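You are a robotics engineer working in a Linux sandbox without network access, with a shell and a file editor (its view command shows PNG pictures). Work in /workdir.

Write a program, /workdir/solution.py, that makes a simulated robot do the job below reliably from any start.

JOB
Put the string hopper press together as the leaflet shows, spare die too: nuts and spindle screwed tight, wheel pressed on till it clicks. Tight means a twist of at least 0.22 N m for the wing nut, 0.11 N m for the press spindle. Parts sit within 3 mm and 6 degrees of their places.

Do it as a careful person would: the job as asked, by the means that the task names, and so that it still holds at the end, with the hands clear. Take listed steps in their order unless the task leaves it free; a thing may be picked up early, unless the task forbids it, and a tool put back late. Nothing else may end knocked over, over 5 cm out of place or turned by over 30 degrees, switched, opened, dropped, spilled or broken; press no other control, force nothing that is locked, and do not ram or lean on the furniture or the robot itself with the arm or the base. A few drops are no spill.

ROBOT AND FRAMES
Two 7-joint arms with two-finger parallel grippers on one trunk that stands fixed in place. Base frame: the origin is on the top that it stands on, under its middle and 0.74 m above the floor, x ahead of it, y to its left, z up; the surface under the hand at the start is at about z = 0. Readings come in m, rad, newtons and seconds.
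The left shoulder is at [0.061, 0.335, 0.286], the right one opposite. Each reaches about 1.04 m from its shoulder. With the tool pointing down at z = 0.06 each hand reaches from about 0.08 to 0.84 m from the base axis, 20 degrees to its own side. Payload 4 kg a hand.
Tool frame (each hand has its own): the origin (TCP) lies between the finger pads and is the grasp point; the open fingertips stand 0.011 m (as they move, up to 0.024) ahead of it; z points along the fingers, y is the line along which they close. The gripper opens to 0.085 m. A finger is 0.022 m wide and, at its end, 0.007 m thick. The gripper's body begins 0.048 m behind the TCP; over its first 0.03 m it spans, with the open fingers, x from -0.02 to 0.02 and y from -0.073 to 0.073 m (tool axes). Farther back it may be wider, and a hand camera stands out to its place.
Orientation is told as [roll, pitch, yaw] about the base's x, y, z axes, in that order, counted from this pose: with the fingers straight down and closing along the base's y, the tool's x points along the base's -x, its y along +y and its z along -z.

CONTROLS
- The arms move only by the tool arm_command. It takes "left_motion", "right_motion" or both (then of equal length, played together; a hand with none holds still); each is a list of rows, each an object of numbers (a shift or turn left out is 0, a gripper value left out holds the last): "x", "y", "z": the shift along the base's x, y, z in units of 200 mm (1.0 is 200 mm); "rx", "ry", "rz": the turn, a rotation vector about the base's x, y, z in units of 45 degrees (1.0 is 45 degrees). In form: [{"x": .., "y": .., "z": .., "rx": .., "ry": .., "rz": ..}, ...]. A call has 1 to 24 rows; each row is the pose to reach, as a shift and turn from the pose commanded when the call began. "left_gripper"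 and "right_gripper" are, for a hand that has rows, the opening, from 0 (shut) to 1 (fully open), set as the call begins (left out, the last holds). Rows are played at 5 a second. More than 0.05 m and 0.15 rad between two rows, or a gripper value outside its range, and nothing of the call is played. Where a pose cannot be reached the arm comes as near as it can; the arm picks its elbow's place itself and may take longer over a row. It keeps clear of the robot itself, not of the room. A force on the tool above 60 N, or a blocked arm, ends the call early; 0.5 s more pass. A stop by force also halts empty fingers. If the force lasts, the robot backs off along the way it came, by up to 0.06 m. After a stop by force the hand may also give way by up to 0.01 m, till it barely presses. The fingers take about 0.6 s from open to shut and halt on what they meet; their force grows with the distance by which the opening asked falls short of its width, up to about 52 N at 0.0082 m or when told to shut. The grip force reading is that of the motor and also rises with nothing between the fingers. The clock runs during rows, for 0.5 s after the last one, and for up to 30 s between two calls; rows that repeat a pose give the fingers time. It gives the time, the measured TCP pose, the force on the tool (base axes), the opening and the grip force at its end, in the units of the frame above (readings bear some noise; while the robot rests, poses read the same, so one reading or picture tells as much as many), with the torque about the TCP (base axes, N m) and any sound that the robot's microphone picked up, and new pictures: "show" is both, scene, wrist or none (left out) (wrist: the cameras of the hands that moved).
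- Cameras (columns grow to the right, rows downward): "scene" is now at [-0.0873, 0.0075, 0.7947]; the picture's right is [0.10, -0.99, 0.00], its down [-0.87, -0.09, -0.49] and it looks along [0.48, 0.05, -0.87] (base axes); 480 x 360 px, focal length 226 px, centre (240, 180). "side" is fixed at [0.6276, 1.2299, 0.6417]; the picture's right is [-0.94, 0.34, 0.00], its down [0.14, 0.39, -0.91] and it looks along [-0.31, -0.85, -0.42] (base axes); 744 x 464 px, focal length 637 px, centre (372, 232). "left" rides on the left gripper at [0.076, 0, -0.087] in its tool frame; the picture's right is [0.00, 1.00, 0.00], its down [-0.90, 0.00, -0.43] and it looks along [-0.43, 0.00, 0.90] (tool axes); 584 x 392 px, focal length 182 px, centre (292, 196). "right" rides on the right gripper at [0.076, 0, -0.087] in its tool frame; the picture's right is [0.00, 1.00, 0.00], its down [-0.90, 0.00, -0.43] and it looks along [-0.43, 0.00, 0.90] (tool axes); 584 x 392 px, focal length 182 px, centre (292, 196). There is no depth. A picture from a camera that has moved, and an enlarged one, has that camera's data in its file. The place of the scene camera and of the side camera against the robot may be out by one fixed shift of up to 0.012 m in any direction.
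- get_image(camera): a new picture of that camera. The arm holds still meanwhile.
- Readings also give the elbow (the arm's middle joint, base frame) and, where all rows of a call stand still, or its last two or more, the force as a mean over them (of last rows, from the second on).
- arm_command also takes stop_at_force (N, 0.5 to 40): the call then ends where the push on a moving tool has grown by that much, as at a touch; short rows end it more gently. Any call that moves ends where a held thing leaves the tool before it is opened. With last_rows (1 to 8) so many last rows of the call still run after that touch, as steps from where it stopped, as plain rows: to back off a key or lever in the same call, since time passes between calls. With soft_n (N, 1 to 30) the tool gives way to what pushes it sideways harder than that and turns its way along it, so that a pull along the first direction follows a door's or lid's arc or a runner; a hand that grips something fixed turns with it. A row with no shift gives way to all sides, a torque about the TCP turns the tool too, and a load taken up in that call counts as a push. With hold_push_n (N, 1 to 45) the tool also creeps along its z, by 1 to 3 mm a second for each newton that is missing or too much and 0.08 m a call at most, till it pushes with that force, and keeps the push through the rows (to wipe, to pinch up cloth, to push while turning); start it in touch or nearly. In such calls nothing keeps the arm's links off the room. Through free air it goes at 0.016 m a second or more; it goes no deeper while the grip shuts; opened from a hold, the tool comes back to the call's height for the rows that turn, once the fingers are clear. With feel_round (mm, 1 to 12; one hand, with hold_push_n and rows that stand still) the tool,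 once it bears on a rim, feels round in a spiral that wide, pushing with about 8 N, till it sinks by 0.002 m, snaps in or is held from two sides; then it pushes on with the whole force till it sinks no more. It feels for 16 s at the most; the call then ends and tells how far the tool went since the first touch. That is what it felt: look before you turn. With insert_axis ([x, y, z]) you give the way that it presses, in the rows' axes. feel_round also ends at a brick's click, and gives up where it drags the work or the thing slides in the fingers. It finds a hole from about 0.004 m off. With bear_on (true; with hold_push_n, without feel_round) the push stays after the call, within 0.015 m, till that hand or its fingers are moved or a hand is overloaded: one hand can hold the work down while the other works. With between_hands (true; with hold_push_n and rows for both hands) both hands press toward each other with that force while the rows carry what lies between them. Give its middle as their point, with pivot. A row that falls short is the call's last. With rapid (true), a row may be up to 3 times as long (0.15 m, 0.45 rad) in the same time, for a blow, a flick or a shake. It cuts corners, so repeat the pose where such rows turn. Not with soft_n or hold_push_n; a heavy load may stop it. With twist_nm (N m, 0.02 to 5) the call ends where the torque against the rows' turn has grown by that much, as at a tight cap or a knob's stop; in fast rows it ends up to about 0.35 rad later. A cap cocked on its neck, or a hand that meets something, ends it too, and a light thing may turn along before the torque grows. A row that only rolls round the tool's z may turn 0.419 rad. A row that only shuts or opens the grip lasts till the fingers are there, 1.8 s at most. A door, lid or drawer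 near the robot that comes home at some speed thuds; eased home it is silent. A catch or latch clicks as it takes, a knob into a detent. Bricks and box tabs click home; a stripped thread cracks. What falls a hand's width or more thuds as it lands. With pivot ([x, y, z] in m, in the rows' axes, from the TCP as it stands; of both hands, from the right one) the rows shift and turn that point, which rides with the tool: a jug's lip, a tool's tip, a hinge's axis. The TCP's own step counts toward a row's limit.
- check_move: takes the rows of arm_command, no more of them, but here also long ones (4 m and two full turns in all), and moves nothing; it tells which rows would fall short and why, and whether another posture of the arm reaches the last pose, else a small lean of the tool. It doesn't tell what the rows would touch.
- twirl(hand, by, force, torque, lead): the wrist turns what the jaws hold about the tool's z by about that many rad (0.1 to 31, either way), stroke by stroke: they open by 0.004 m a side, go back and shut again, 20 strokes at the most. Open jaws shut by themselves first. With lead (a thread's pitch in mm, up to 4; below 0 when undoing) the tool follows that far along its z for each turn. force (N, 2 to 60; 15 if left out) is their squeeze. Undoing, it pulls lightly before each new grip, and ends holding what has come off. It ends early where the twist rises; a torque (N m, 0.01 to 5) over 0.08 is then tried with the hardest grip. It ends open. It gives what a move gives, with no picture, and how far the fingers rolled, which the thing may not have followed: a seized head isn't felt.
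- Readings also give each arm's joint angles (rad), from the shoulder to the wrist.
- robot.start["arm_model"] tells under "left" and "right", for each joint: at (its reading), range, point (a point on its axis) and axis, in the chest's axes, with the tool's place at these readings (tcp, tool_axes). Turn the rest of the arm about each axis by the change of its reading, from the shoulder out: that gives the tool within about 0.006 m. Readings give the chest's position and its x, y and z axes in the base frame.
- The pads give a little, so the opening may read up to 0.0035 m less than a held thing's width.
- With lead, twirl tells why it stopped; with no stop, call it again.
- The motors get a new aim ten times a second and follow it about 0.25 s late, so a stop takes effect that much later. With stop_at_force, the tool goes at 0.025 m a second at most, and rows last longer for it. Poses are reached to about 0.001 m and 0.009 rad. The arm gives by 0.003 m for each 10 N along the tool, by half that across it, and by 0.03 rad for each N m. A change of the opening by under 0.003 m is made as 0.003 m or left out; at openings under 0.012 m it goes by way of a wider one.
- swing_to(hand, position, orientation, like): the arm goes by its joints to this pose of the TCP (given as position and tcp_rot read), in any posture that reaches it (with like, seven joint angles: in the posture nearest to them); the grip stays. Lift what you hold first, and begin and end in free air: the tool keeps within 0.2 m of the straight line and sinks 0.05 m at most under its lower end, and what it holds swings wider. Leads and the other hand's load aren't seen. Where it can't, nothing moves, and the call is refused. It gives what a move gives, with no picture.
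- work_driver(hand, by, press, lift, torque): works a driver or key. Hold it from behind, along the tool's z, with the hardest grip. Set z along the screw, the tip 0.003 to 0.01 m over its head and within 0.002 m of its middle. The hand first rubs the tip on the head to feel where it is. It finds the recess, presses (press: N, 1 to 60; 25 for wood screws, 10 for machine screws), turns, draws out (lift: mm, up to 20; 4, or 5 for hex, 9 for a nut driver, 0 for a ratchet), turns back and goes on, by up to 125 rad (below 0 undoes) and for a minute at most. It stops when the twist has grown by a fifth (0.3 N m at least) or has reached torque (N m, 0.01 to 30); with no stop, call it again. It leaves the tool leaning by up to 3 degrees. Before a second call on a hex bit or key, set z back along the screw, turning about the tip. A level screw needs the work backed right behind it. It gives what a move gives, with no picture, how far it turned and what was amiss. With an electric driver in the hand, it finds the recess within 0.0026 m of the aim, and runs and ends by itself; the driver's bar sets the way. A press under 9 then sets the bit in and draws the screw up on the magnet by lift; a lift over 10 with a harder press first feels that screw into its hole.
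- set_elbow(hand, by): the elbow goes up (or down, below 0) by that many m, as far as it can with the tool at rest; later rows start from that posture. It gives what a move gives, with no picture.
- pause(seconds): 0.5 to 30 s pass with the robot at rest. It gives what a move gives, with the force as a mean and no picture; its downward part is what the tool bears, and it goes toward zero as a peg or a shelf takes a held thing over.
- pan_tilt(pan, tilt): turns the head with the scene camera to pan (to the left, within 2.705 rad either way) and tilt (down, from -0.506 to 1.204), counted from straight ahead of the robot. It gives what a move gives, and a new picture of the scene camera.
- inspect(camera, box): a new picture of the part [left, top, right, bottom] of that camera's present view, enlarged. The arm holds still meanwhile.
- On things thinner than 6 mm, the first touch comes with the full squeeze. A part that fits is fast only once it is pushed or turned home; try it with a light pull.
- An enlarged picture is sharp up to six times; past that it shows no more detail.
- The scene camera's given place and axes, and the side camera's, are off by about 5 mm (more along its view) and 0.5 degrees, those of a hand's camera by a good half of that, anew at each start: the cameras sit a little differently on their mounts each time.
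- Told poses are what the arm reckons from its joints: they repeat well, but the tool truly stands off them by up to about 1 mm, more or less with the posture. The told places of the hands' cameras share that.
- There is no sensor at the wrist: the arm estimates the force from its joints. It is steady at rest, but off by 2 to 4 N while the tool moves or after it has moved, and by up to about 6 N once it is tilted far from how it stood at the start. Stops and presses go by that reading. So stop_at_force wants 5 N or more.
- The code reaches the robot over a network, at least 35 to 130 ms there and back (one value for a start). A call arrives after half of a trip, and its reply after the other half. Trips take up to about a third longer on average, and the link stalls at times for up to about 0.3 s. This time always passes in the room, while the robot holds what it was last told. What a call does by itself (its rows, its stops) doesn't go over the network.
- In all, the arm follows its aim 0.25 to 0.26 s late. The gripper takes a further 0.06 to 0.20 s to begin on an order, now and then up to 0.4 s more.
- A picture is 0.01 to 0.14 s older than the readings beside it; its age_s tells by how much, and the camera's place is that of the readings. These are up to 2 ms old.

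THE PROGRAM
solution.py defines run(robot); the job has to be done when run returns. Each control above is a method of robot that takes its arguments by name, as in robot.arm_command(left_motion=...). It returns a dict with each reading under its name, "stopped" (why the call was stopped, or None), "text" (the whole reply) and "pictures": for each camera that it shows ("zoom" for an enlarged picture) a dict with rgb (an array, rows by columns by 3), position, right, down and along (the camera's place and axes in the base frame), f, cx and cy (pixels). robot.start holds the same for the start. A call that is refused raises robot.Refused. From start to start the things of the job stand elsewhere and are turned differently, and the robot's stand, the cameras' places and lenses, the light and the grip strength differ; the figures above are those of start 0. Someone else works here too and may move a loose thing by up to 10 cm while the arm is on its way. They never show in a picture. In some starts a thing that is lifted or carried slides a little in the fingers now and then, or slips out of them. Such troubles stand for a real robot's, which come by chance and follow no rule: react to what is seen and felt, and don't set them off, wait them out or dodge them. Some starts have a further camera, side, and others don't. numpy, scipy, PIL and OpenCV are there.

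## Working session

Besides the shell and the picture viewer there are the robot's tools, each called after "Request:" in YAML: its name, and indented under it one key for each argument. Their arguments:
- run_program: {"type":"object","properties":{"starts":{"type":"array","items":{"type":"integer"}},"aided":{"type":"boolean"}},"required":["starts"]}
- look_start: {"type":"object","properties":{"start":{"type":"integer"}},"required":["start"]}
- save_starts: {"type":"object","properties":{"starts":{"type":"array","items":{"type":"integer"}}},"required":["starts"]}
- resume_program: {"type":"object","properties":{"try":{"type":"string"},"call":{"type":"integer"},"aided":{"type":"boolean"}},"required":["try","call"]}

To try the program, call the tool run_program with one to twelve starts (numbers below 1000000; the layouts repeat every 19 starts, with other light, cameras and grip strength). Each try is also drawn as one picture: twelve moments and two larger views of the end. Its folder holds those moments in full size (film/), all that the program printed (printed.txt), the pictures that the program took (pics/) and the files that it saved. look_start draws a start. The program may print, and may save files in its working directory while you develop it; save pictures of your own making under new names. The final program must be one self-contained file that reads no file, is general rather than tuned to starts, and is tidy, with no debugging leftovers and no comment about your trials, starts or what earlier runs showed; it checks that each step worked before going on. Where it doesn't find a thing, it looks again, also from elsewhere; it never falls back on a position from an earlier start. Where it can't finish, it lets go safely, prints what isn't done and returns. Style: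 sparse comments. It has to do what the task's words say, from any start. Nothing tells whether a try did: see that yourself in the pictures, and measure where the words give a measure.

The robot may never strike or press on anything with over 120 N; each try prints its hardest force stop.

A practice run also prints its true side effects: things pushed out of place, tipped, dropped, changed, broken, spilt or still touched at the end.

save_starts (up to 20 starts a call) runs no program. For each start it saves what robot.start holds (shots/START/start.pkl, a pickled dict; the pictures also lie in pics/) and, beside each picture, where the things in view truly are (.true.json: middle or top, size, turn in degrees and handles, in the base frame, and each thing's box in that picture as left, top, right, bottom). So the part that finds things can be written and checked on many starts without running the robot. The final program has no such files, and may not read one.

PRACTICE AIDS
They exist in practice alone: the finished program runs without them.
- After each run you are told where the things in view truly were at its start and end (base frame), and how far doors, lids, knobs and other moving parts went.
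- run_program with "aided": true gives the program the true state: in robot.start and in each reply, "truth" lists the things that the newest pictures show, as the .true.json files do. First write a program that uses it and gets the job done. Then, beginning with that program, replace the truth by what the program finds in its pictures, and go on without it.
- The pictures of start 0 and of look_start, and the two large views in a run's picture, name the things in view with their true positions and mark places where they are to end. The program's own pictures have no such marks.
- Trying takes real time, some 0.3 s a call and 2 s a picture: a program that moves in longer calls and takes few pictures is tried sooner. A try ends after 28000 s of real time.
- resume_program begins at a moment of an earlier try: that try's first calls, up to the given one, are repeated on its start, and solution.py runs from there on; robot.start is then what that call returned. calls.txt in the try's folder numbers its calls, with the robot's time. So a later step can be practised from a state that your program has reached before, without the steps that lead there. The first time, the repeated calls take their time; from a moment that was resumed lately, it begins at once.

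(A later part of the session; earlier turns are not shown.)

View /workdir/pics/a.png

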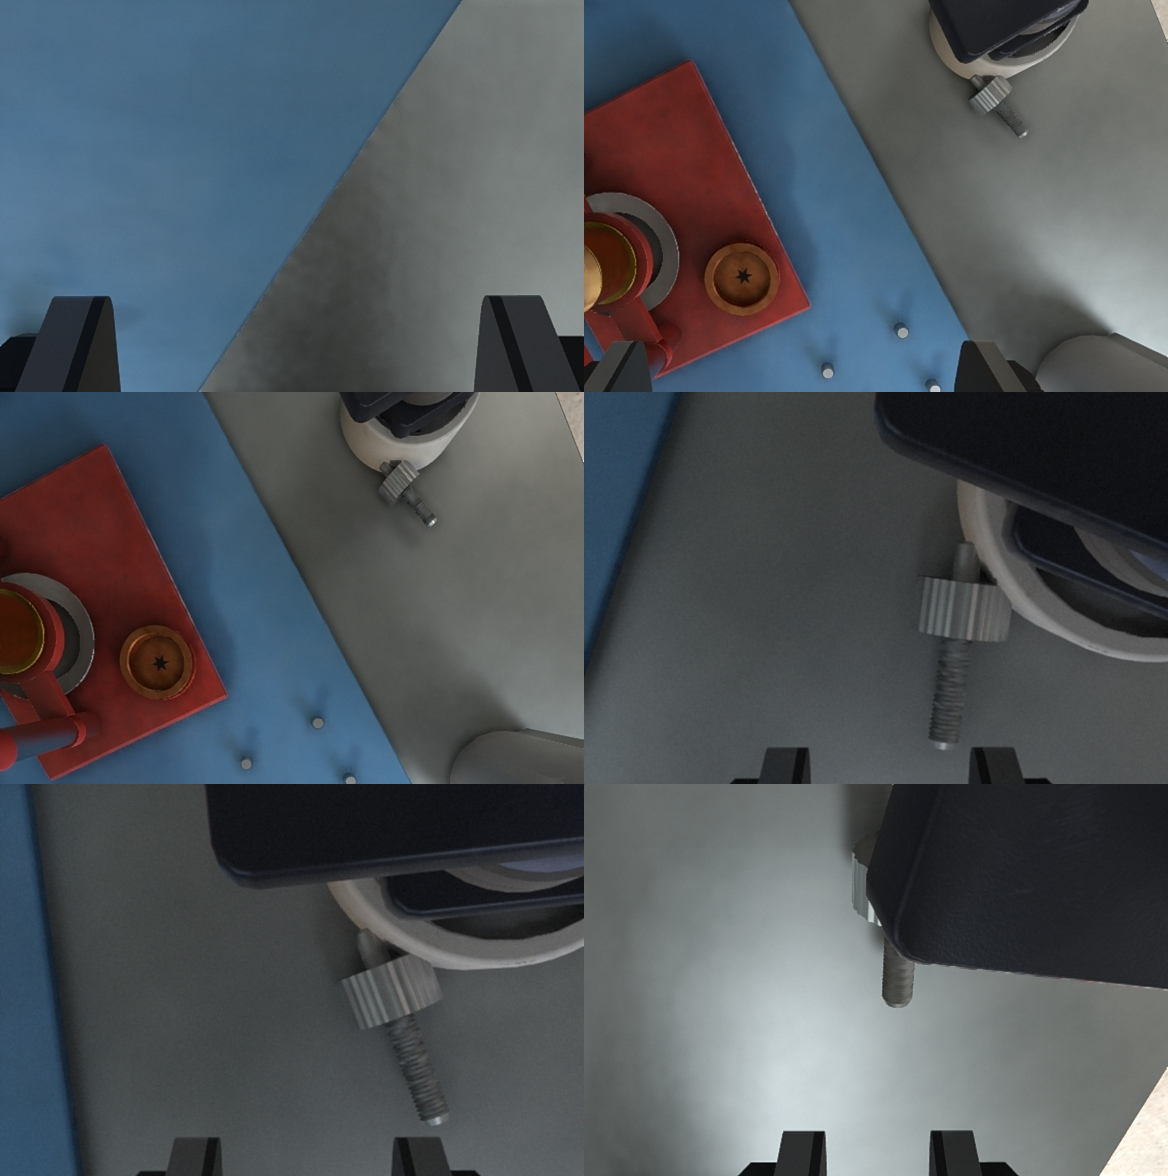

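```bash
cd /workdir; cat dev/src/10_shapes.py dev/src/20_body.py
```

```text
# ------------------------------------------------------------------ shapes

class Solid:
    """A body made from a polygon, with a distance field of that polygon."""

    def __init__(self, polygon, pose):
        self.polygon = np.array(polygon, float) * MM
        self.pose, self.unpose = pose, inverse(pose)
        self.sides = list(zip(self.polygon, np.roll(self.polygon, -1, 0)))
        ways = unit(np.roll(self.polygon, -1, 0) - self.polygon)
        self.corners = self.polygon[(ways * np.roll(ways, 1, 0)).sum(1) < np.cos(25 * DEG)]

    @cached_property
    def field(self):
        lo, hi = self.polygon.min(0) - 0.02, self.polygon.max(0) + 0.02
        cell = max((hi - lo).max() / 500, 0.2 * MM)
        grid = np.stack(np.meshgrid(*(np.arange(a, b + cell, cell) for a, b in zip(lo, hi)), indexing="ij"), -1)
        gap, inside = np.full(grid.shape[:2], np.inf), np.zeros(grid.shape[:2], bool)
        for a, b in self.sides:
            rel, side = grid - a, b - a
            if isinstance(self, Prism) or a[0] > 0 or b[0] > 0:
                share = np.clip(rel @ side / (side @ side), 0, 1)
                gap = np.minimum(gap, norm(rel - share[..., None] * side))
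            if side[1]:
                crosses = (rel[..., 1] < 0) != (rel[..., 1] < side[1])
                inside ^= crosses & (rel[..., 0] + 1e-9 < rel[..., 1] * side[0] / side[1])
        return lo, cell, np.where(inside, -gap, gap)

    def planar(self, u, v):
        lo, cell, field = self.field
        i, j = (u - lo[0]) / cell, (v - lo[1]) / cell
        ci, cj = np.clip(i, 0, field.shape[0] - 1), np.clip(j, 0, field.shape[1] - 1)
        return field[(ci + 0.5).astype(int), (cj + 0.5).astype(int)] + cell * np.hypot(i - ci, j - cj)

    def blocks(self, points, eye):
        """Whether this body lies between each point and the eye."""
        points, eye = carry(self.unpose, points), carry(self.unpose, eye)
        rays = unit(eye - points)
        slopes = 1 / np.where(np.abs(rays) < 1e-9, 1e-9, rays)
        a, b = (self.box[0] - points) * slopes, (self.box[1] - points) * slopes
        near = np.maximum(np.minimum(a, b).max(1), 0)
        far = np.minimum(np.maximum(a, b).min(1), norm(eye - points))
        hit = far > near
        if hit.any():
            t = near[hit, None] + (far - near)[hit, None] * np.linspace(0.1, 0.98, 28) ** 1.5
            hit[hit] = self.distance(points[hit, None] + t[..., None] * rays[hit, None]).min(1) < -0.25 * MM
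        return hit


class Lathe(Solid):
    """A (radius, height) profile in mm, counterclockwise, revolved about z."""

    def __init__(self, profile, at=(0, 0, 0)):
        super().__init__(profile, frame(np.array(at) * MM))
        r, (z0, z1) = self.polygon[:, 0].max(), (self.polygon[:, 1].min(), self.polygon[:, 1].max())
        self.box = np.array([[-r, -r, z0], [r, r, z1]])

    def distance(self, p):
        return self.planar(np.hypot(p[..., 0], p[..., 1]), p[..., 2])

    def creases(self, step):
        for r, z in self.corners[self.corners[:, 0] > 0]:
            a = np.linspace(0, 2 * np.pi, max(8, int(2 * np.pi * r / step)), endpoint=False)
            yield np.c_[r * np.cos(a), r * np.sin(a), z + 0 * a], np.c_[-np.sin(a), np.cos(a), 0 * a]

    def contours(self, eye, step):
        for (r0, z0), (r1, z1) in self.sides:
            if z1 - z0 > 1.6 * MM:
                cosine = (r0 + (r1 - r0) / (z1 - z0) * (eye[2] - z0)) / max(np.hypot(*eye[:2]), 1e-9)
                for sign in (-1, 1) if abs(cosine) < 1 else ():
                    out = heading(np.arctan2(eye[1], eye[0]) + sign * np.arccos(cosine))
                    yield line(r0 * out + z0 * Z, r1 * out + z1 * Z, step)


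class Prism(Solid):
    """An outline in mm, drawn out from z0 to z1."""

    def __init__(self, outline, z0, z1, pose=np.eye(4)):
        super().__init__(outline, pose)
        self.box = np.c_[[self.polygon.min(0), self.polygon.max(0)], [z0 * MM, z1 * MM]]

    def distance(self, p):
        flat = self.planar(p[..., 0], p[..., 1])
        high = np.maximum(self.box[0, 2] - p[..., 2], p[..., 2] - self.box[1, 2])
        return np.minimum(np.maximum(flat, high), 0) + np.hypot(np.maximum(flat, 0), np.maximum(high, 0))

    def contours(self, eye, step):
        return ()

    def creases(self, step):
        z0, z1 = self.box[:, 2]
        for a, b in self.sides:
            for z in (z0, z1):
                yield line(np.r_[a, z], np.r_[b, z], step)
        for a in self.corners if z1 - z0 > 6 * MM else ():
            yield line(np.r_[a, z0], np.r_[a, z1], step)


def line(a, b, step):
    points = along(a, b, step)
    return points, np.tile(unit(b - a), (len(points), 1))


def block(x0, x1, y0, y1, z0, z1):
    return Prism([(x0, y0), (x1, y0), (x1, y1), (x0, y1)], z0, z1)


def sleeve(bore, outer, z0, z1, chamfer, at=(0, 0, 0)):
    c = chamfer
    return Lathe([(bore + c, z0), (outer, z0), (outer, z1), (bore + c, z1), (bore, z1 - c), (bore, z0 + c)], at)


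def rod(radius, z0, z1, at):
    return Lathe([(0, z0), (radius, z0), (radius, z1), (0, z1)], at)


class Shape:
    """Solids in a part's own frame: z is up and 0 at its foot, as it is fitted.

    order is its symmetry about z, 0 for round things; a reversible one is the same upside down.
    """

    def __init__(self, name, solids, colour=None, order=0, reversible=False):
        self.name, self.solids, self.colour, self.order = name, solids, colour, order
        self.reversible = reversible
        self.cloud = self.edges(np.array([1.0, 0, 0]), 3 * MM)[0]
        self.box = np.array([self.cloud.min(0), self.cloud.max(0)])
        self.middle = self.box.mean(0) * ([1, 1, 1] if order == 1 else Z)
        self.height = self.box[1, 2]
        self.radius = norm(self.cloud - self.middle).max()

    @cache
    def creases(self, step):
        runs = [(carry(s.pose, p), t @ s.pose[:3, :3].T) for s in self.solids for p, t in s.creases(step)]
        return tuple(map(np.concatenate, zip(*runs)))

    def edges(self, eye, step):
        """Points and directions, about step apart, of the creases and of the contours as seen from eye."""
        runs = [(carry(s.pose, p), t @ s.pose[:3, :3].T) for s in self.solids for p, t in s.contours(carry(s.unpose, eye), step)]
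        return tuple(map(np.concatenate, zip(self.creases(1.15 ** round(np.log(step) / np.log(1.15))), *runs)))

    def alike(self, steps=24):
        """The moves that leave the shape looking the same."""
        n = self.order or steps
        moves = np.array([spin(2 * np.pi * i / n) for i in range(n)])
        over = frame(self.height * Z, turn(np.pi * Y))
        return np.r_[moves, over @ moves] if self.reversible else moves

    @cached_property
    def balls(self):
        """A row of balls (x, y, z, radius) that covers the shape."""
        size = np.ptp(self.box, axis=0)
        way = np.eye(3)[size.argmax()] * size.max() / 2
        centres = along(self.middle - way, self.middle + way, np.median(size) / 2)
        gaps = norm(self.cloud[:, None] - centres)
        owner = gaps.argmin(1)
        return np.c_[centres, [gaps[owner == i, i].max(initial=0.01) for i in range(len(centres))]]


UPRIGHT_PLANE = frame(R=turn(90 * DEG * X))
POST_X, POST_Y, PLATE_TOP = 80, 30, 18
SPARE_AT = (-60, -50)
POST = [(0, 18), (5.95, 18), (5.95, 162), (3.9, 165.3), (3.9, 181), (3.05, 182), (0, 182)]
CUP = [(0, 0), (25.9, 0), (25.9, 12), (29.5, 12), (29.5, 17.7), (23.4, 17.7), (22.5, 16.8), (22.5, 2.8), (0, 2.8)]
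WING = [(8.5, 2.6), (11.9, 3.1), (20.8, 14.1), (19.4, 21.1), (16.8, 23), (11.4, 21.8), (6.3, 12)]
LOBES = [(27.6 + 1.2 * np.cos(8 * a)) * heading(a)[:2] for a in np.arange(64) * np.pi / 32]

STAND = Shape("press stand", [
    block(-109.3, 109.3, -89.3, 89.3, 6, PLATE_TOP),
    Lathe([(36.2, 18), (39.7, 18), (39.7, 23.8), (36.2, 23.8)], (0, POST_Y, 0)),
    Lathe([(27, 18), (30.7, 18), (30.7, 23.8), (27, 23.8)], (*SPARE_AT, 0)),
    Lathe(POST, (-POST_X, POST_Y, 0)), Lathe(POST, (POST_X, POST_Y, 0))], "red", 1)
DISH = Shape("catch dish", [
    Lathe([(0, 0), (34.4, 0), (34.4, 7.2), (50, 17.7), (49.7, 18.6), (33.6, 7.8), (33.6, 0.8), (0, 0.8)])], "steel")
STAR_DIE = Shape("star die", [Lathe(CUP)], "copper")
NOODLE_DIE = Shape("noodle die", [Lathe(CUP)], "brass")
SHORT_SPACER = Shape("short spacer", [sleeve(6.5, 11, 0, 40, 1)], "steel", reversible=True)
LONG_SPACER = Shape("long spacer", [sleeve(6.5, 11, 0, 80, 1)], "steel", reversible=True)
BRACKET = Shape("barrel bracket", [
    sleeve(26.4, 35.9, 0, 12, 1.5), block(34, 70, -10.8, 10.8, 0, 12), block(-70, -34, -10.8, 10.8, 0, 12),
    sleeve(6.5, 12.9, 0, 12, 1.4, (POST_X, 0, 0)), sleeve(6.5, 12.9, 0, 12, 1.4, (-POST_X, 0, 0))], "red", 2, True)
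BARREL = Shape("barrel", [
    Lathe([(18.3, 0), (20.8, 0), (21.8, 1), (21.8, 14), (25.35, 14), (25.35, 62), (19.7, 62), (18.4, 60.7)])], "brass")
PISTON = Shape("piston", [
    Lathe([(0, 0), (16.7, 0), (17.7, 1), (17.7, 36), (25.4, 36), (25.4, 50), (0, 50)]), rod(9, 49, 51.5, (0, 0, 0))], "wood")
BRIDGE = Shape("top bridge", [
    sleeve(5, 14.9, 0, 16, 1.2), block(11, 71, -9.8, 9.8, 0, 16), block(-71, -11, -9.8, 9.8, 0, 16),
    sleeve(6.4, 12.9, 0, 16, 1.4, (POST_X, 0, 0)), sleeve(6.4, 12.9, 0, 16, 1.4, (-POST_X, 0, 0))], "red", 2, True)
NUT = Shape("wing nut", [
    Lathe([(4.4, 0), (8.9, 0), (8.9, 12), (4.4, 12)]),
    Prism(WING, -1.8, 1.8, UPRIGHT_PLANE), Prism(WING, -1.8, 1.8, spin(np.pi) @ UPRIGHT_PLANE)], "brass", 2)
SPINDLE = Shape("press spindle", [
    Lathe([(0, 0), (3.3, 0), (4.2, 1), (4.2, 36), (14.9, 36), (14.9, 52), (3.75, 52), (3.75, 63.3), (3.05, 64), (0, 64)])], "steel")
WHEEL = Shape("hand wheel", [Prism(LOBES, 0, 14), Lathe([(0, 14), (23.8, 14), (19.8, 18), (0, 18)])], "black", 8)
SOCKET = Shape("socket", [Lathe([(4.8, 0), (11.9, 0), (11.9, 20.5), (6.1, 20.5), (4.8, 19.2)])])
SOCKET_AT = (-45, -200, 0)
MAT = Shape("mat", [block(-169.3, 169.3, -439.3, 439.3, -10, 0)], order=1)
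FIXTURES = Shape("fixtures", [
    *(rod(6, 0, 12, (x, y, 0)) for x in (-120, -45) for y in (172, 234)),
    *(block(91, 139, y - 5, y + 5, 0, 12) for y in (-342, -238)),
    *(block(6, 44, y - 5, y + 5, 0, 12) for y in (-327, -253))], order=1)
LEAFLET = Shape("leaflet", [Prism([(180, -10), (390, -10), (390, 260), (325, 260)], -225, 225, UPRIGHT_PLANE)], order=1)
WALL = Shape("wall", [block(385, 600, -1200, 1200, -10, 1200), block(310, 390, 560, 1200, 100, 1200)], order=1)
UNEXPLORED = Shape("unexplored", [block(130, 750, -800, 800, 0, 200), block(690, 750, -800, 800, 0, 900)], order=1)
MAT_TOP = 0.01
CROSSBARS = (BRACKET, BRIDGE)
KIT = {BRACKET: 1, BRIDGE: 1, DISH: 1, STAR_DIE: 1, NOODLE_DIE: 1, BARREL: 1, PISTON: 1, WHEEL: 1, SPINDLE: 1,
       LONG_SPACER: 2, SHORT_SPACER: 2, NUT: 2}


@dataclass(eq=False)
class Thing:
    shape: Shape
    pose: np.ndarray

    @classmethod
    def about(cls, shape, middle, R):
        return cls(shape, frame(middle - R @ shape.middle, R))

    @property
    def middle(self):
        return carry(self.pose, self.shape.middle)

    @property
    def axis(self):
        return self.pose[:3, 2]

    @property
    def points(self):
        return carry(self.pose, self.shape.cloud)

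    @property
    def bounds(self):
        half = np.abs(self.pose[:3, :3]) @ np.ptp(self.shape.box, axis=0) / 2
        return self.middle - half, self.middle + half

    def distance(self, points):
        local = carry(inverse(self.pose), points)
        return np.min([s.distance(carry(s.unpose, local)) for s in self.shape.solids], 0)

    def blocks(self, points, eye):
        hidden = np.zeros(len(points), bool)
        rays = unit(points - eye)
        near = norm(np.cross(self.middle - eye, rays)) < self.shape.radius
        if near.any():
            back = inverse(self.pose)
            local, eye = carry(back, points[near]), carry(back, eye)
            hidden[near] = np.any([s.blocks(local, eye) for s in self.shape.solids], 0)
        return hidden


# -------------------------------------------------------- the robot's body

CAMERA_AT = np.array([0.076, 0, -0.087])
CAMERA_AXES = turn(-25.5 * DEG * Y) @ turn(90 * DEG * Z)
FULL_OPENING = 0.085
JOINT_MARGIN = 0.1


def chain(a, b, radius, step=None):
    a, b = np.array(a, float), np.array(b, float)
    n = int(np.ceil(norm(b - a) / (step or 1.1 * radius))) + 1
    return np.c_[np.linspace(a, b, n), np.full(n, radius)]


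def fingertip(opening):
    """How far the fingertips stand ahead of the TCP."""
    return np.sqrt(0.0575 ** 2 - (opening / 2 - 0.0057) ** 2) - 0.033


@cache
def _hand_balls(opening_mm):
    y, tip = opening_mm / 2, fingertip(opening_mm * MM) / MM
    share = opening_mm * MM / FULL_OPENING
    knuckle, driver = (y + 25.5, tip - 51), (55.5 + 6.6 * share, -64 - 23.6 * share)
    finger = [chain((-9, y + 2, tip - 2), (9, y + 2, tip - 2), 2, 6), chain((-9, y + 5, tip - 2), (9, y + 5, tip - 2), 2, 9),
              chain((-7.5, y + 3.5, tip - 7), (7.5, y + 3.5, tip - 7), 3.5, 7.5)]
    for s in (-1, 1):
        finger += [chain((5 * s, y + 6.5, tip - 13), (5 * s, y + 6.5, tip - 36), 6.5, 8),
                   chain((10 * s, y + 9, tip - 45), (10 * s, 16, -75), 9, 16),
                   chain((6 * s, *knuckle), (6 * s, *driver), 9, 14)]
    finger = np.concatenate(finger + [chain((0, y + 14, tip - 47), (0, *knuckle), 10), chain((0, *driver), (0, 31, -84), 11, 16)])
    body = [chain((0, -14, -69), (0, 14, -69), 20, 14), chain((0, 0, -124), (0, 0, -310), 44, 35),
            *(chain((x, -18, -109), (x, 18, -109), 19, 18) for x in (-20, 20)),
            *(chain((-44, y, -95), (-44, y, -112), 15, 17) for y in (-8, 8)),
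            chain((45, 0, -119), (70, 0, -108), 9, 25), chain((82, 0, -100), (82, 0, -100), 20),
            chain((62, -36, -156), (62, 36, -156), 21, 24)]
    return np.concatenate([finger, finger * [1, -1, 1, 1], *body]) * MM


def hand_balls(opening):
    """Balls (x, y, z, radius) in the tool frame that make up a hand."""
    return _hand_balls(int(round(np.clip(opening, 0, FULL_OPENING) / MM)))


def wary_hand(opening):
    """The hand's balls with a margin that grows from the fingertips backwards."""
    balls = hand_balls(opening).copy()
    balls[:, 3] += np.clip(0.05 * (fingertip(opening) - balls[:, 2]), 0.6 * MM, 7 * MM)
    return balls


def before_camera(balls):
    return balls[(balls[:, 0] < 0.03) & (balls[:, 2] > -0.1)]


def carry_balls(T, balls):
    centres = carry(T, balls[:, :3])
    return np.concatenate([centres, np.broadcast_to(balls[:, 3:], centres.shape[:-1] + (1,))], -1)


def ball_gap(a, b):
    """The least gap between the balls a[..., :, :] and the balls b."""
    return (norm(a[..., :, None, :3] - b[..., None, :, :3]) - a[..., :, None, 3] - b[..., None, :, 3]).min((-1, -2))


def behind(balls, points, eye):
    """Whether the balls hide each point from the eye."""
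    rays, offsets = unit(points - eye), balls[:, :3] - eye
    ahead = rays @ offsets.T
    covered = (offsets ** 2).sum(1) - ahead ** 2 < (balls[:, 3] + 1.2 * MM) ** 2
    return (covered & (ahead > 0) & (ahead < norm(points - eye)[:, None] + 3 * MM)).any(1)


TRUNK = np.concatenate([
    chain((0, 0, 0), (0, 0, 0.045), 0.06), chain((0, 0, 0.1), (-0.16, 0, 0.75), 0.035),
    *(chain((-0.1, y, 0.095), (0.07, y, 0.095), 0.025) for y in (-0.015, 0.015)),
    chain((-0.1, -0.05, 0.79), (-0.1, 0.05, 0.79), 0.07)])
COLUMNS = {hand: chain((0.06, y, 0), (0.06, y, 0.286), 0.053, 0.03) for hand, y in zip(HANDS, (0.33, -0.33))}
BODY = np.concatenate([TRUNK, *COLUMNS.values()])


def wrap(a):
    return (a + np.pi) % (2 * np.pi) - np.pi


def zyz(R):
    """Both sets of z-y-z angles of rotations R, stacked on a new last-but-one axis."""
    a = np.stack([np.arctan2(R[..., 1, 2], R[..., 0, 2]), np.arccos(np.clip(R[..., 2, 2], -1, 1)),
                  np.arctan2(R[..., 2, 1], -R[..., 2, 0])], -1)
    return np.stack([a, wrap(a * [1, -1, 1] + [np.pi, 0, np.pi])], -2)


class Linkage:
    """Kinematics of one arm."""

    def __init__(self, start, hand):
        model, axes, origin = start["arm_model"][hand], np.array(start["chest axes"]).T, np.array(start["chest position"])
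        self.at = np.array(model["at"])
        self.lo, self.hi = np.array(model["range"]).T
        self.points = np.array(model["point"]) @ axes.T + origin
        self.axes = unit(np.array(model["axis"]) @ axes.T)
        self.cross = np.array([np.cross(np.eye(3), a) for a in self.axes])
        self.tool = frame(axes @ model["tcp"] + origin, turn(rotvec(axes @ np.array(model["tool_axes"]).T)))
        tool, points, axes = (a[0] for a in self.forward(np.zeros((1, 7))))
        self.signs = np.sign(axes.sum(1))
        self.tool_at_zero = tool[:3, :3]
        self.shoulder = np.r_[points[0, :2], points[1, 2]]
        self.upper, self.fore, self.wrist = np.diff([*points[[1, 3, 5], 2], tool[2, 3]])

    def forward(self, q):
        """Tool poses, and a point and the axis of each joint, for rows of joint angles."""
        R, t = np.tile(np.eye(3), (len(q), 1, 1)), np.zeros((len(q), 3))
        points, axes = np.empty((2, len(q), 7, 3))
        for j, K in enumerate(self.cross):
            points[:, j], axes[:, j] = R @ self.points[j] + t, R @ self.axes[j]
            a = (q[:, j] - self.at[j])[:, None, None]
            R = R @ (np.eye(3) + np.sin(a) * K + (1 - np.cos(a)) * (K @ K))
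            t = points[:, j] - R @ self.points[j]
        T = np.tile(np.eye(4), (len(q), 1, 1))
        T[:, :3, :3], T[:, :3, 3] = R, t
        return T @ self.tool, points, axes

    def follow(self, q, goal, rounds=6):
        """The least change of each row of q that brings the tool to goal, and the miss."""
        for _ in range(rounds):
            T, points, axes = self.forward(q)
            miss = np.c_[goal[..., :3, 3] - T[:, :3, 3], 0.3 * rotvec(goal[..., :3, :3] @ T[:, :3, :3].transpose(0, 2, 1))]
            J = np.concatenate([np.cross(axes, T[:, None, :3, 3] - points), 0.3 * axes], 2)
            step = (J @ np.linalg.solve(J.transpose(0, 2, 1) @ J + 1e-4 * np.eye(6), miss[..., None]))[..., 0]
            q = q + step / np.maximum(1, np.abs(step).max(1) / 0.4)[:, None]
        return q, norm(miss)

    def postures(self, T, n=24):
        """Rough joint angles for tool poses T, all round the elbow's circle: (poses, 4n, 7), NaN if out of reach."""
        span = T[:, :3, 3] - self.wrist * T[:, :3, 2] - self.shoulder
        length, way = norm(span)[:, None, None], unit(span)[:, None]
        cosine = (self.upper ** 2 + length ** 2 - self.fore ** 2) / (2 * self.upper * length)
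        sine = np.sqrt(np.where(np.abs(cosine) < 1, 1 - cosine ** 2, np.nan))
        side = unit(np.cross(way, Z + 1e-6 * X))
        a = np.linspace(-0.62 * np.pi, 0.62 * np.pi, n)[None, :, None]
        upper = cosine * way + sine * (np.cos(a) * np.cross(side, way) + np.sin(a) * side)
        fore = (span[:, None] - self.upper * upper) / self.fore
        hinge = unit(np.cross(upper, fore))
        at_elbow = np.stack([np.cross(hinge, fore), hinge, fore], -2)
        q = np.empty((len(T), n, 2, 2, 7))
        q[..., :3] = zyz(np.stack([np.cross(hinge, upper), hinge, upper], -1))[:, :, :, None]
        q[..., 3] = angle_between(upper, fore)[:, :, None, None]
        q[..., 4:] = zyz(at_elbow @ (T[:, None, :3, :3] @ self.tool_at_zero.T))[:, :, None]
        return q.reshape(len(T), -1, 7) * self.signs

    def slack(self, q):
        return np.minimum(q - self.lo, self.hi - q).min(-1)

    def balls(self, q):
        """Tool poses and the balls of upper arm and forearm."""
        T, points, _ = self.forward(q)
        t = np.linspace(0, 1, 9)[1:, None]
        limbs = [points[:, a, None] + t * (points[:, b] - points[:, a])[:, None] for a, b in ((1, 3), (3, 5))]
        return T, np.concatenate([np.concatenate(limbs, 1), np.full((len(q), 16, 1), 0.055)], -1)
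```

```bash
cd /workdir; cat dev/src/50_grips.py dev/src/65_planning.py
```

```text
# ------------------------------------------------------------------- grips

STANDOFF = 0.06
LIFT = 0.06
HOVER = 0.012
OVER_POSTS = 0.215


@dataclass(eq=False)
class Grip:
    """The tool's pose in a part's frame before and after the fingers shut, the part's width there and how much less it may read."""
    pose: np.ndarray
    shut: np.ndarray
    width: float
    cost: float
    play: float = 0.005


@dataclass(eq=False)
class Place:
    """A seat at offset on its host. The part is free rise above it, and may be let go from slack above it."""
    host: Thing
    offset: np.ndarray
    rise: float = 0.0
    slack: float = 0.0
    attitude: np.ndarray = None
    arc: float = 2 * np.pi

    @property
    def pose(self):
        return self.host.pose @ self.offset

    def seats(self, shape, steps):
        """The poses in which the shape may end here."""
        n = 2 if shape in CROSSBARS and self.host.shape is STAND else steps
        angles = wrap(2 * np.pi * np.arange(n) / n)
        part = Thing.about(shape, np.zeros(3), np.eye(3) if self.attitude is None else self.attitude)
        spins = np.array([spin(a) for a in angles[np.abs(angles) <= self.arc / 2]])
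        seats = self.pose @ spins @ shifted(part.pose, -part.points[:, 2].min() * Z)
        return seats if self.attitude is None else np.r_[seats, seats @ spin(np.pi)]

    @property
    def on_stand(self):
        return self.host.shape not in (MAT, SOCKET)

    @property
    def top(self):
        """The height above the seat from which the way leads straight down."""
        return max(self.rise + HOVER, OVER_POSTS - self.pose[2, 3] if self.on_stand else LIFT)


def pinches(centre, width, depths, tilts=(0,), azimuth=0, leans=(0, 0), cost=0.0):
    """Grips whose fingertips reach past centre by each depth; a positive tilt has the camera on top."""
    for tilt in tilts:
        axes = [turn(azimuth * DEG * Z) @ turn(lean * DEG * X) @ DOWN @ turn(tilt * DEG * Y) for lean in leans]
        for rank, depth in enumerate(depths):
            poses = [frame(np.array(centre) * MM - (fingertip(width * MM) - depth * MM) * R[:, 2], R) for R in axes]
            yield Grip(*poses, width * MM, cost + 0.25 * rank + abs(tilt) * (0.006 if tilt > 0 else 0.014))


TILTS = range(-70, 91, 10)
DIE_GRIPS = [*pinches((0, 0, 15), 59, (7, 4), range(-45, 46, 15))]
LYING_NUT_GRIPS = [
    *pinches((0, 0, 16), 41.6, (5, 3.5), range(-130, 131, 10), azimuth=90, cost=1.5),
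    *(g for centre, width, depths, lean, lean_most, cost in (
        ((16.9, 0, 19.2), 12, (6, 5, 3.5), 33.5, 30, 0.0),  # one wing
        ((0, 0, 10.7), 21.4, (5, 4), 90, 20, 0.2),  # foot of the hub against the wings
        ((0, 0, 6), 12, (-3.2,), 90, 0, 1.0),  # ends of the hub, above the wings
        ((-3.1, 0, 13), 35.4, (5, 3.5, 2), 40, 40, 1.0))  # cornerwise
      for side in (90, -90) for over in (lean, lean + 180)
      for g in pinches(centre, width, depths, range(side - lean_most, side + lean_most + 1, 10), 90, (over, over), cost))]
GRIPS = {
    DISH: [g for side in (1, -1) for lean, cost in ((56, 0), (52, 0.3), (48, 0.7), (42, 1.4))
           for g in pinches((0, 44 * side, 14.2), 3, (5, 3), (0, -20, 20), leans=(-lean * side, -56 * side), cost=cost)],
    STAR_DIE: DIE_GRIPS,
    NOODLE_DIE: DIE_GRIPS,
    SHORT_SPACER: [*pinches((0, 0, 27), 22, (8, 4), TILTS), *pinches((0, 0, 20), 22, (8, 4), TILTS, cost=0.1)],
    LONG_SPACER: [*pinches((0, 0, 62), 22, (10, 5), TILTS), *pinches((0, 0, 45), 22, (8, 4), TILTS, cost=0.1)],
    BRACKET: [g for a in (45, -45, 38, -38, 52, -52) for g in pinches((0, 0, 6), 72, (8, 6), (0, 15), azimuth=a)],
    BARREL: [*pinches((0, 0, 46), 50.7, (12, 7), TILTS), *pinches((0, 0, 36), 50.7, (10, 6), TILTS, cost=0.1)],
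    PISTON: [*pinches((0, 0, 43), 50.8, (9, 5.5), TILTS)],
    BRIDGE: [*pinches((0, 0, 8), 29.8, (9, 6), (0, 15, 30, -15))],
    NUT: [*pinches((0, 0, 6), 17.8, (4.5,)), *LYING_NUT_GRIPS],
    SPINDLE: [*pinches((0, 0, 44), 29.8, (8, 5), TILTS)],
    WHEEL: [g for a in (0, 22.5) for g in (*pinches((0, 0, 7), 56, (5.5, 3), (0, 15, -15), a),
                                           *pinches((0, 0, 10.5), 56, (4, 2.5), (30, 45, -30, -45), a, cost=0.3))]}

FROM_BELOW, ENDWISE = dict(leans=(180, 180), cost=2), dict(azimuth=90, leans=(90, 90), cost=2)
SIDEWAYS = dict(tilts=(-135, -115, -90, -65, -45, 45, 65, 90, 115, 135), cost=2)
SPARE_DIE_GRIPS = [*pinches((0, 0, 6), 51.8, (4, 2), (0, -15, 15), **FROM_BELOW), *pinches((0, 0, 15), 59, (7,), **SIDEWAYS)]
SPARE_GRIPS = {  # for parts that lie upside down, on edge or close against something
    DISH: [*pinches((0, 0, 3.6), 68.8, (2.5,), **FROM_BELOW)],
    STAR_DIE: SPARE_DIE_GRIPS,
    NOODLE_DIE: SPARE_DIE_GRIPS,
    SHORT_SPACER: [*pinches((0, 0, 20), 40, (6, 2), **ENDWISE), *pinches((0, 0, 35), 22, (6, 3), **SIDEWAYS)],
    LONG_SPACER: [*pinches((0, 0, 40), 80, (6, 2), **ENDWISE), *pinches((0, 0, 73), 22, (6, 3), **SIDEWAYS)],
    BRACKET: [g for x in (50, 60) for g in pinches((x, 0, 8), 21.6, (5, 3), (0, 25, -25), cost=2)],
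    BRIDGE: [g for x in (28, 42, 55) for g in pinches((x, 0, 10), 19.6, (6, 3), (0, 25, -25), cost=2)],
    BARREL: [*pinches((0, 0, 26), 50.7, (10, 5), range(-60, 61, 20), **FROM_BELOW), *pinches((21, 0, 31), 62, (10,), **ENDWISE)],
    PISTON: [*pinches((0, 0, 16), 35.4, (8, 4), range(-90, 91, 30), **FROM_BELOW), *pinches((0, 0, 25.7), 51.5, (4,), **ENDWISE)],
    SPINDLE: [*pinches((0, 0, 20), 8.4, (5, 3), (-135, -115, -90, -75, 75, 90, 115, 135), cost=2), *pinches((0, 0, 32), 64, (7, 4), **ENDWISE)],
    WHEEL: [g for a in (0, 22.5) for g in (*pinches((0, 0, 7), 56, (5, 2), range(-30, 31, 15), a, **FROM_BELOW),
                                           *pinches((0, 0, 7), 56, (6,), azimuth=a, **SIDEWAYS))]}


def rough_grips(part):
    """Pinches across a part as it lies, low down and from all sides, in which it may well shift."""
    points, azimuths = part.points, np.arange(12) * np.pi / 12
    for azimuth, tilt, lean in product(np.r_[azimuths, azimuths + np.pi], range(-30, 61, 15), (0, -18, 18)):
        R = turn(azimuth * Z) @ turn(lean * DEG * X) @ DOWN @ turn(tilt * DEG * Y)
        across = (points - part.middle) @ R[:, 1]
        width, middle = np.ptp(across), part.middle + (across.max() + across.min()) / 2 * R[:, 1]
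        for depth, aside in product((7, 3), (0, -7, 7)) if width < FULL_OPENING - 0.008 else ():
            T = inverse(part.pose) @ frame(middle + aside * MM * R[:, 0] - (fingertip(width) - depth * MM) * R[:, 2], R)
            yield Grip(T, T, width, 0.01 * (abs(tilt) + abs(lean)) + 0.07 * (abs(aside) - depth) + 20 * width, width)


def backed(T, distance):
    return shifted(T, -distance * T[..., :3, 2])


def clearance(things, poses, opening):
    return gap_to(things, carry_balls(poses, wary_hand(opening)), 0.008)


def crowding(gap):
    return np.where(gap > 0, 60 * (0.008 - gap), np.inf)


def pick_strokes(part, grip, opening, others):
    """The ways to take the part with this grip: tool poses from standoff to lifted, and their costs."""
    T = part.pose @ part.shape.alike() @ grip.pose
    slant = abs(grip.pose[2, 1]) if part.shape is DISH else 0
    T = T[(T[:, 2, 2] < 0.05) & (np.abs(T[:, 2, 1]) < slant + 0.45)]
    cost = 2 * np.abs(np.abs(T[:, 2, 1]) - slant)
    for way, gape in ((lambda T: [T], grip.width), (lambda T: [backed(T, d) for d in (0, 0.015, 0.035, STANDOFF)], opening),
                      (lambda T: [shifted(T, h * Z) for h in (0.02, 0.04, LIFT)], grip.width)):
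        if len(T):
            cost = cost + crowding(clearance(others, np.array(way(T)), gape).min(0)) / 2
            T, cost = T[np.isfinite(cost)], cost[np.isfinite(cost)]
    return np.stack([backed(T, STANDOFF), T, shifted(T, LIFT * Z)], 1), cost


def release_opening(width):
    return min(width + 0.009, FULL_OPENING)


def place_strokes(shape, pose, width, place, others, held=False):
    """The ways to set a part down with the tool at pose in its frame: top, end and retreat, and their costs.

    Some room is kept in reserve until the part is held, as it never lies in the fingers quite as planned.
    """
    seats = place.seats(shape, 72 if held else 24) @ pose
    seats = seats[(seats[:, 2, 2] < 0.05 + 0.1 * held) & ((np.abs(seats[:, 2, 1]) < 0.45 + 0.1 * held) | place.on_stand | (shape is DISH))]
    strokes, costs, top = [], [], place.top
    for share, reserve in ((0, 0), (0.3, 0), (0.6, 0), (1, 0), (1, MM))[:5 if held else 3 if place.slack else 1]:
        early = share * place.slack
        T, cost = shifted(seats, early * Z), np.full(len(seats), share + 2 * bool(reserve), float)
        for way, gape in ((lambda T: [backed(T, d) for d in (0, 0.015, 0.035, STANDOFF)], release_opening(width)),
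                          (lambda T: [shifted(T, h * Z) for h in np.arange(0, top - early + 0.012, 0.012)], width)):
            fine = np.isfinite(cost)
            if fine.any():
                cost[fine] += crowding(clearance(others, np.array(way(T[fine])), gape).min(0) + reserve) / 2
        fine = np.isfinite(cost)
        strokes.append(np.stack([shifted(seats, top * Z), T, backed(T, STANDOFF)], 1)[fine])
        costs.append(cost[fine])
        seats = seats[~fine]
    return np.concatenate(strokes), np.concatenate(costs)


def best_stroke(arm, strokes, costs, start):
    """The cheapest stroke that the arm can follow: its cost, poses and first posture, or None."""
    if len(strokes):
        total = costs + arm.rate(strokes, start)[0]
        for i in np.argsort(total)[:6]:
            posture = arm.posture(strokes[i], start) if np.isfinite(total[i]) else None
            if posture is not None:
                return total[i], strokes[i], posture
    return None


# ---------------------------------------------------------------- planning

APART = 0.15
HANDS_DISAGREE = 3 * MM


@dataclass
class Plan:
    """How to take a part, and where it goes next; with no goal it is just to be put down elsewhere."""
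    cost: float
    part: Thing
    goal: Place
    arm: Arm
    grip: Grip
    opening: float
    pick: np.ndarray
    posture: np.ndarray


@dataclass
class Meeting:
    """The grip with which the other hand takes a part over; tool poses and first postures of giver and taker."""
    grip: Grip
    poses: np.ndarray
    postures: list


def free_spots(cell, part, others, count):
    """Up to count spots on each half of the mat where the part could be set down, the best first."""
    grid = np.array([(x, y, 0) for x in np.arange(-0.13, 0.131, 0.02) for y in np.arange(-0.4, 0.401, 0.02)])
    grid = grid[(np.abs(grid[:, :2]) < MAT.box[1, :2] - part.shape.radius).all(1)]
    spots = carry(cell.mat.pose, grid)
    room = np.min([t.distance(spots + 0.012 * Z) for t in others if t is not cell.mat], 0) - part.shape.radius
    elbow_room = gap_to(others, np.c_[spots + 0.17 * Z, 0 * room][:, None], 0.17)
    merit = np.minimum(room, 0.07) + 0.5 * elbow_room - 0.06 * norm(spots - part.middle)
    merit[(room < 0.012) | (norm(spots - part.middle) < 0.03)] = -np.inf
    chosen = []
    while np.isfinite(merit.max()):
        chosen.append(best := grid[merit.argmax()])
        merit[norm(grid - best) < 0.08] = -np.inf
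        if sum((spot[1] > 0) == (best[1] > 0) for spot in chosen) == count:
            merit[(grid[:, 1] > 0) == (best[1] > 0)] = -np.inf
    return [frame(spot) for spot in chosen]


def beside_holder(shape, holder, width, grip):
    """Tool poses in a part's frame, the best first, for a grip on it while another hand holds it from holder."""
    def stroke(width, spare):
        return np.r_[wary_hand(width), wary_hand(width + spare)]

    T = shape.alike() @ grip.pose
    T = T[T[:, :3, 2] @ holder[:3, 2] < 0.1]
    held, coming = carry_balls(holder, stroke(width, 0.011)), stroke(grip.width, 0.014)
    gaps = np.array([(cdist(carry(t, coming[:, :3]), held[:, :3]) - coming[:, 3:] - held[:, 3]).min() for t in T])
    return T[np.argsort(-gaps)[:(gaps > 3 * MM).sum()]]


class Errand:
    """The search for moves that take a part to its place: directly, by way of rests on the mat, or by a change of hands."""

    def __init__(self, cell, part, place):
        self.cell, self.part, self.shape, self.place, self.others = cell, part, part.shape, place, cell.obstacles(part)
        self.takes, self.puts, self.move, self.passing = map(cache, (self.takes, self.puts, self.move, self.passing))

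    def takes(self, thing):
        """Rough cost, arm, grip, opening, strokes and their costs for each way to take the thing, the best first."""
        ways = []
        for grip in GRIPS[self.shape] + SPARE_GRIPS.get(self.shape, []):
            for spare in (0.018, 0.009):
                opening = min(grip.width + spare, FULL_OPENING)
                strokes, costs = pick_strokes(thing, grip, opening, self.others)
                if len(strokes):
                    for arm in self.cell.arms:
                        total = costs + grip.cost + 0.3 * (spare < 0.01) + 1.5 * self.cell.tried[arm, grip]
                        ways.append(((total + arm.rate(strokes, arm.joints)[0]).min(), arm, grip, opening, strokes, total))
                    break
        return sorted((w for w in ways if np.isfinite(w[0])), key=lambda w: w[0])

    def puts(self, grip, goal):
        """Rough cost for each arm, strokes and their costs to set the part down at the goal with that grip."""
        strokes, costs = place_strokes(self.shape, grip.shut, grip.width, goal, self.others)
        return {a: (costs + a.rate(strokes)[0]).min() if len(costs) else np.inf for a in self.cell.arms}, strokes, costs

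    def move(self, thing, goal):
        """The best plan to take the thing and set it at the goal with one grip, or None."""
        options = [(cost + self.puts(grip, goal)[0][arm], arm, grip, *way) for cost, arm, grip, *way in self.takes(thing)]
        plans = []
        for cost, arm, grip, opening, strokes, costs in sorted(options, key=lambda o: o[0])[:30]:
            pick = np.isfinite(cost) and len(plans) < 5 and best_stroke(arm, strokes, costs, arm.joints)
            put = pick and best_stroke(arm, *self.puts(grip, goal)[1:], pick[2])
            if put:
                plans.append(Plan(pick[0] + put[0], thing, goal, arm, grip, opening, pick[1][1], pick[2]))
        return min(plans, key=lambda p: p.cost, default=None)

    def passing(self, thing):
        """A plan to take the thing so that the other hand can take it over and set it in place, or None."""
        for _, arm, grip, opening, strokes, costs in self.takes(thing)[:16]:
            pick = best_stroke(arm, strokes, costs, arm.joints)
            if pick and self.meeting(arm, grip.shut, grip.width, pick[2]):
                return Plan(pick[0], thing, self.place, arm, grip, opening, pick[1][1], pick[2])
        return None

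    def meeting(self, giver, holder, width, start):
        """How the other hand can take over a part that is held from holder, in its frame, or None."""
        taker, chances = giver.other, 4
        costs = {g: g.cost + self.puts(g, self.place)[0][taker] for g in GRIPS[self.shape]}
        for grip in sorted((g for g in costs if np.isfinite(costs[g])), key=costs.get):
            poses = beside_holder(self.shape, holder, width, grip)
            if chances and len(poses) and best_stroke(taker, *self.puts(grip, self.place)[1:], None):
                chances -= 1
                if found := self.rendezvous(giver, np.array([holder, poses[0]]), start):
                    return Meeting(grip, *found)
        return None

    def rendezvous(self, giver, poses, start):
        """Where in free air two hands at these poses in the part's frame can meet: tool poses and postures, or None."""
        arms, rng = (giver, giver.other), np.random.default_rng(0)
        T = np.array([frame(p, R) for p, R in zip(rng.uniform((0.22, -0.3, 0.12), (0.5, 0.3, 0.42), (2500, 3)),
                                                  Rotation.random(2500, rng).as_matrix())])[:, None] @ poses
        T = T[(T[:, :, 2, 2] < 0.3).all(1)]
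        strokes = np.stack([np.stack([T[:, 0], backed(T[:, 0], APART)], 1), np.stack([backed(T[:, 1], APART), T[:, 1]], 1)], 1)
        strokes = strokes[gap_to(self.others, carry_balls(strokes, COARSE_HAND)).min((1, 2)) > 0.03]
        at = strokes[:, 0, 0, :3, 3]
        costs = 4 * at[:, 2] + 15 * np.maximum(0.2 - norm((at - self.cell.stand.middle)[:, :2]), 0)
        costs += giver.rate(strokes[:, 0], start)[0] + giver.other.rate(strokes[:, 1])[0]
        for i in np.argsort(costs)[:min(12, np.isfinite(costs).sum())]:
            postures = [giver.posture(strokes[i, 0], start), giver.other.posture(strokes[i, 1])]
            if all(q is not None for q in postures):
                met = strokes[i, (0, 1), (0, 1)]
                a, b = (arm.body(arm.links.follow(q[None], pose)[0])[1][0] for arm, q, pose in zip(arms, postures, met))
                if min(ball_gap(a[:16], b), ball_gap(b[:16], a)) > 0.06:
                    return met, postures
        return None

    @cached_property
    def rests(self):
        """Where the part may wait for a new grip, each with the part as it would lie there; upright if it can be."""
        mat, spots = self.cell.mat, free_spots(self.cell, self.part, self.others, 3)
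        goals = [Place(self.cell.socket, frame(0.5 * MM * Z), 0.021, 0.004)] if self.shape is SPINDLE else [Place(mat, s) for s in spots]
        if self.shape in ROLLERS:
            lying = turn(90 * DEG * (X if self.shape is NUT else Y))
            goals += [Place(mat, s @ spin(a), attitude=lying, arc=35 * DEG) for s in spots for a in np.arange(8) * np.pi / 4]
        elif self.part.axis[2] < -0.7:
            goals += [Place(mat, s, attitude=DOWN) for s in spots]
        return [(goal, Thing(self.shape, goal.seats(self.shape, 1)[0])) for goal in goals]

    def snatch(self):
        """A plan to pick the part up anyhow, or None."""
        plans, rng = [], self.cell.arms[0].rng
        for grip in sorted(rough_grips(self.part), key=lambda g: g.cost + 0.4 * rng.random()):
            opening = min(grip.width + 0.01, FULL_OPENING)
            strokes, costs = pick_strokes(self.part, grip, opening, self.others)
            plans += [Plan(pick[0] + grip.cost, self.part, None, arm, grip, opening, pick[1][1], pick[2])
                      for arm in self.cell.arms if (pick := best_stroke(arm, strokes, costs, arm.joints))]
            if len(plans) > 15:
                break
        return min(plans, key=lambda p: p.cost, default=None)

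    def plan(self, thing, rests, passing):
        """The first move of a way to the place with so many rests and, if passing, a change of hands; or None."""
        if not rests:
            return self.passing(thing) if passing else self.move(thing, self.place)
        for goal, resting in self.rests if self.takes(thing) else ():
            if self.move(thing, goal) and self.plan(resting, rests - 1, passing):
                return self.move(thing, goal)
        return None


def choose_plan(cell, shape, place):
    errands = [Errand(cell, part, place) for part in cell.loose if part.shape is shape]
    if not errands:
        raise Missing(shape)
    recipes = [(0, False), (1, False), (0, True), (2, False), (1, True)]
    recipes.insert(0 if sum(cell.tried.values()) % 5 == 4 else len(recipes), None)
    for recipe in recipes:
        if plans := [p for e in errands if (p := e.plan(e.part, *recipe) if recipe else e.snatch())]:
            return min(plans, key=lambda p: p.cost)
    raise Astray(errands[0].part, "cannot be taken where it lies")
```

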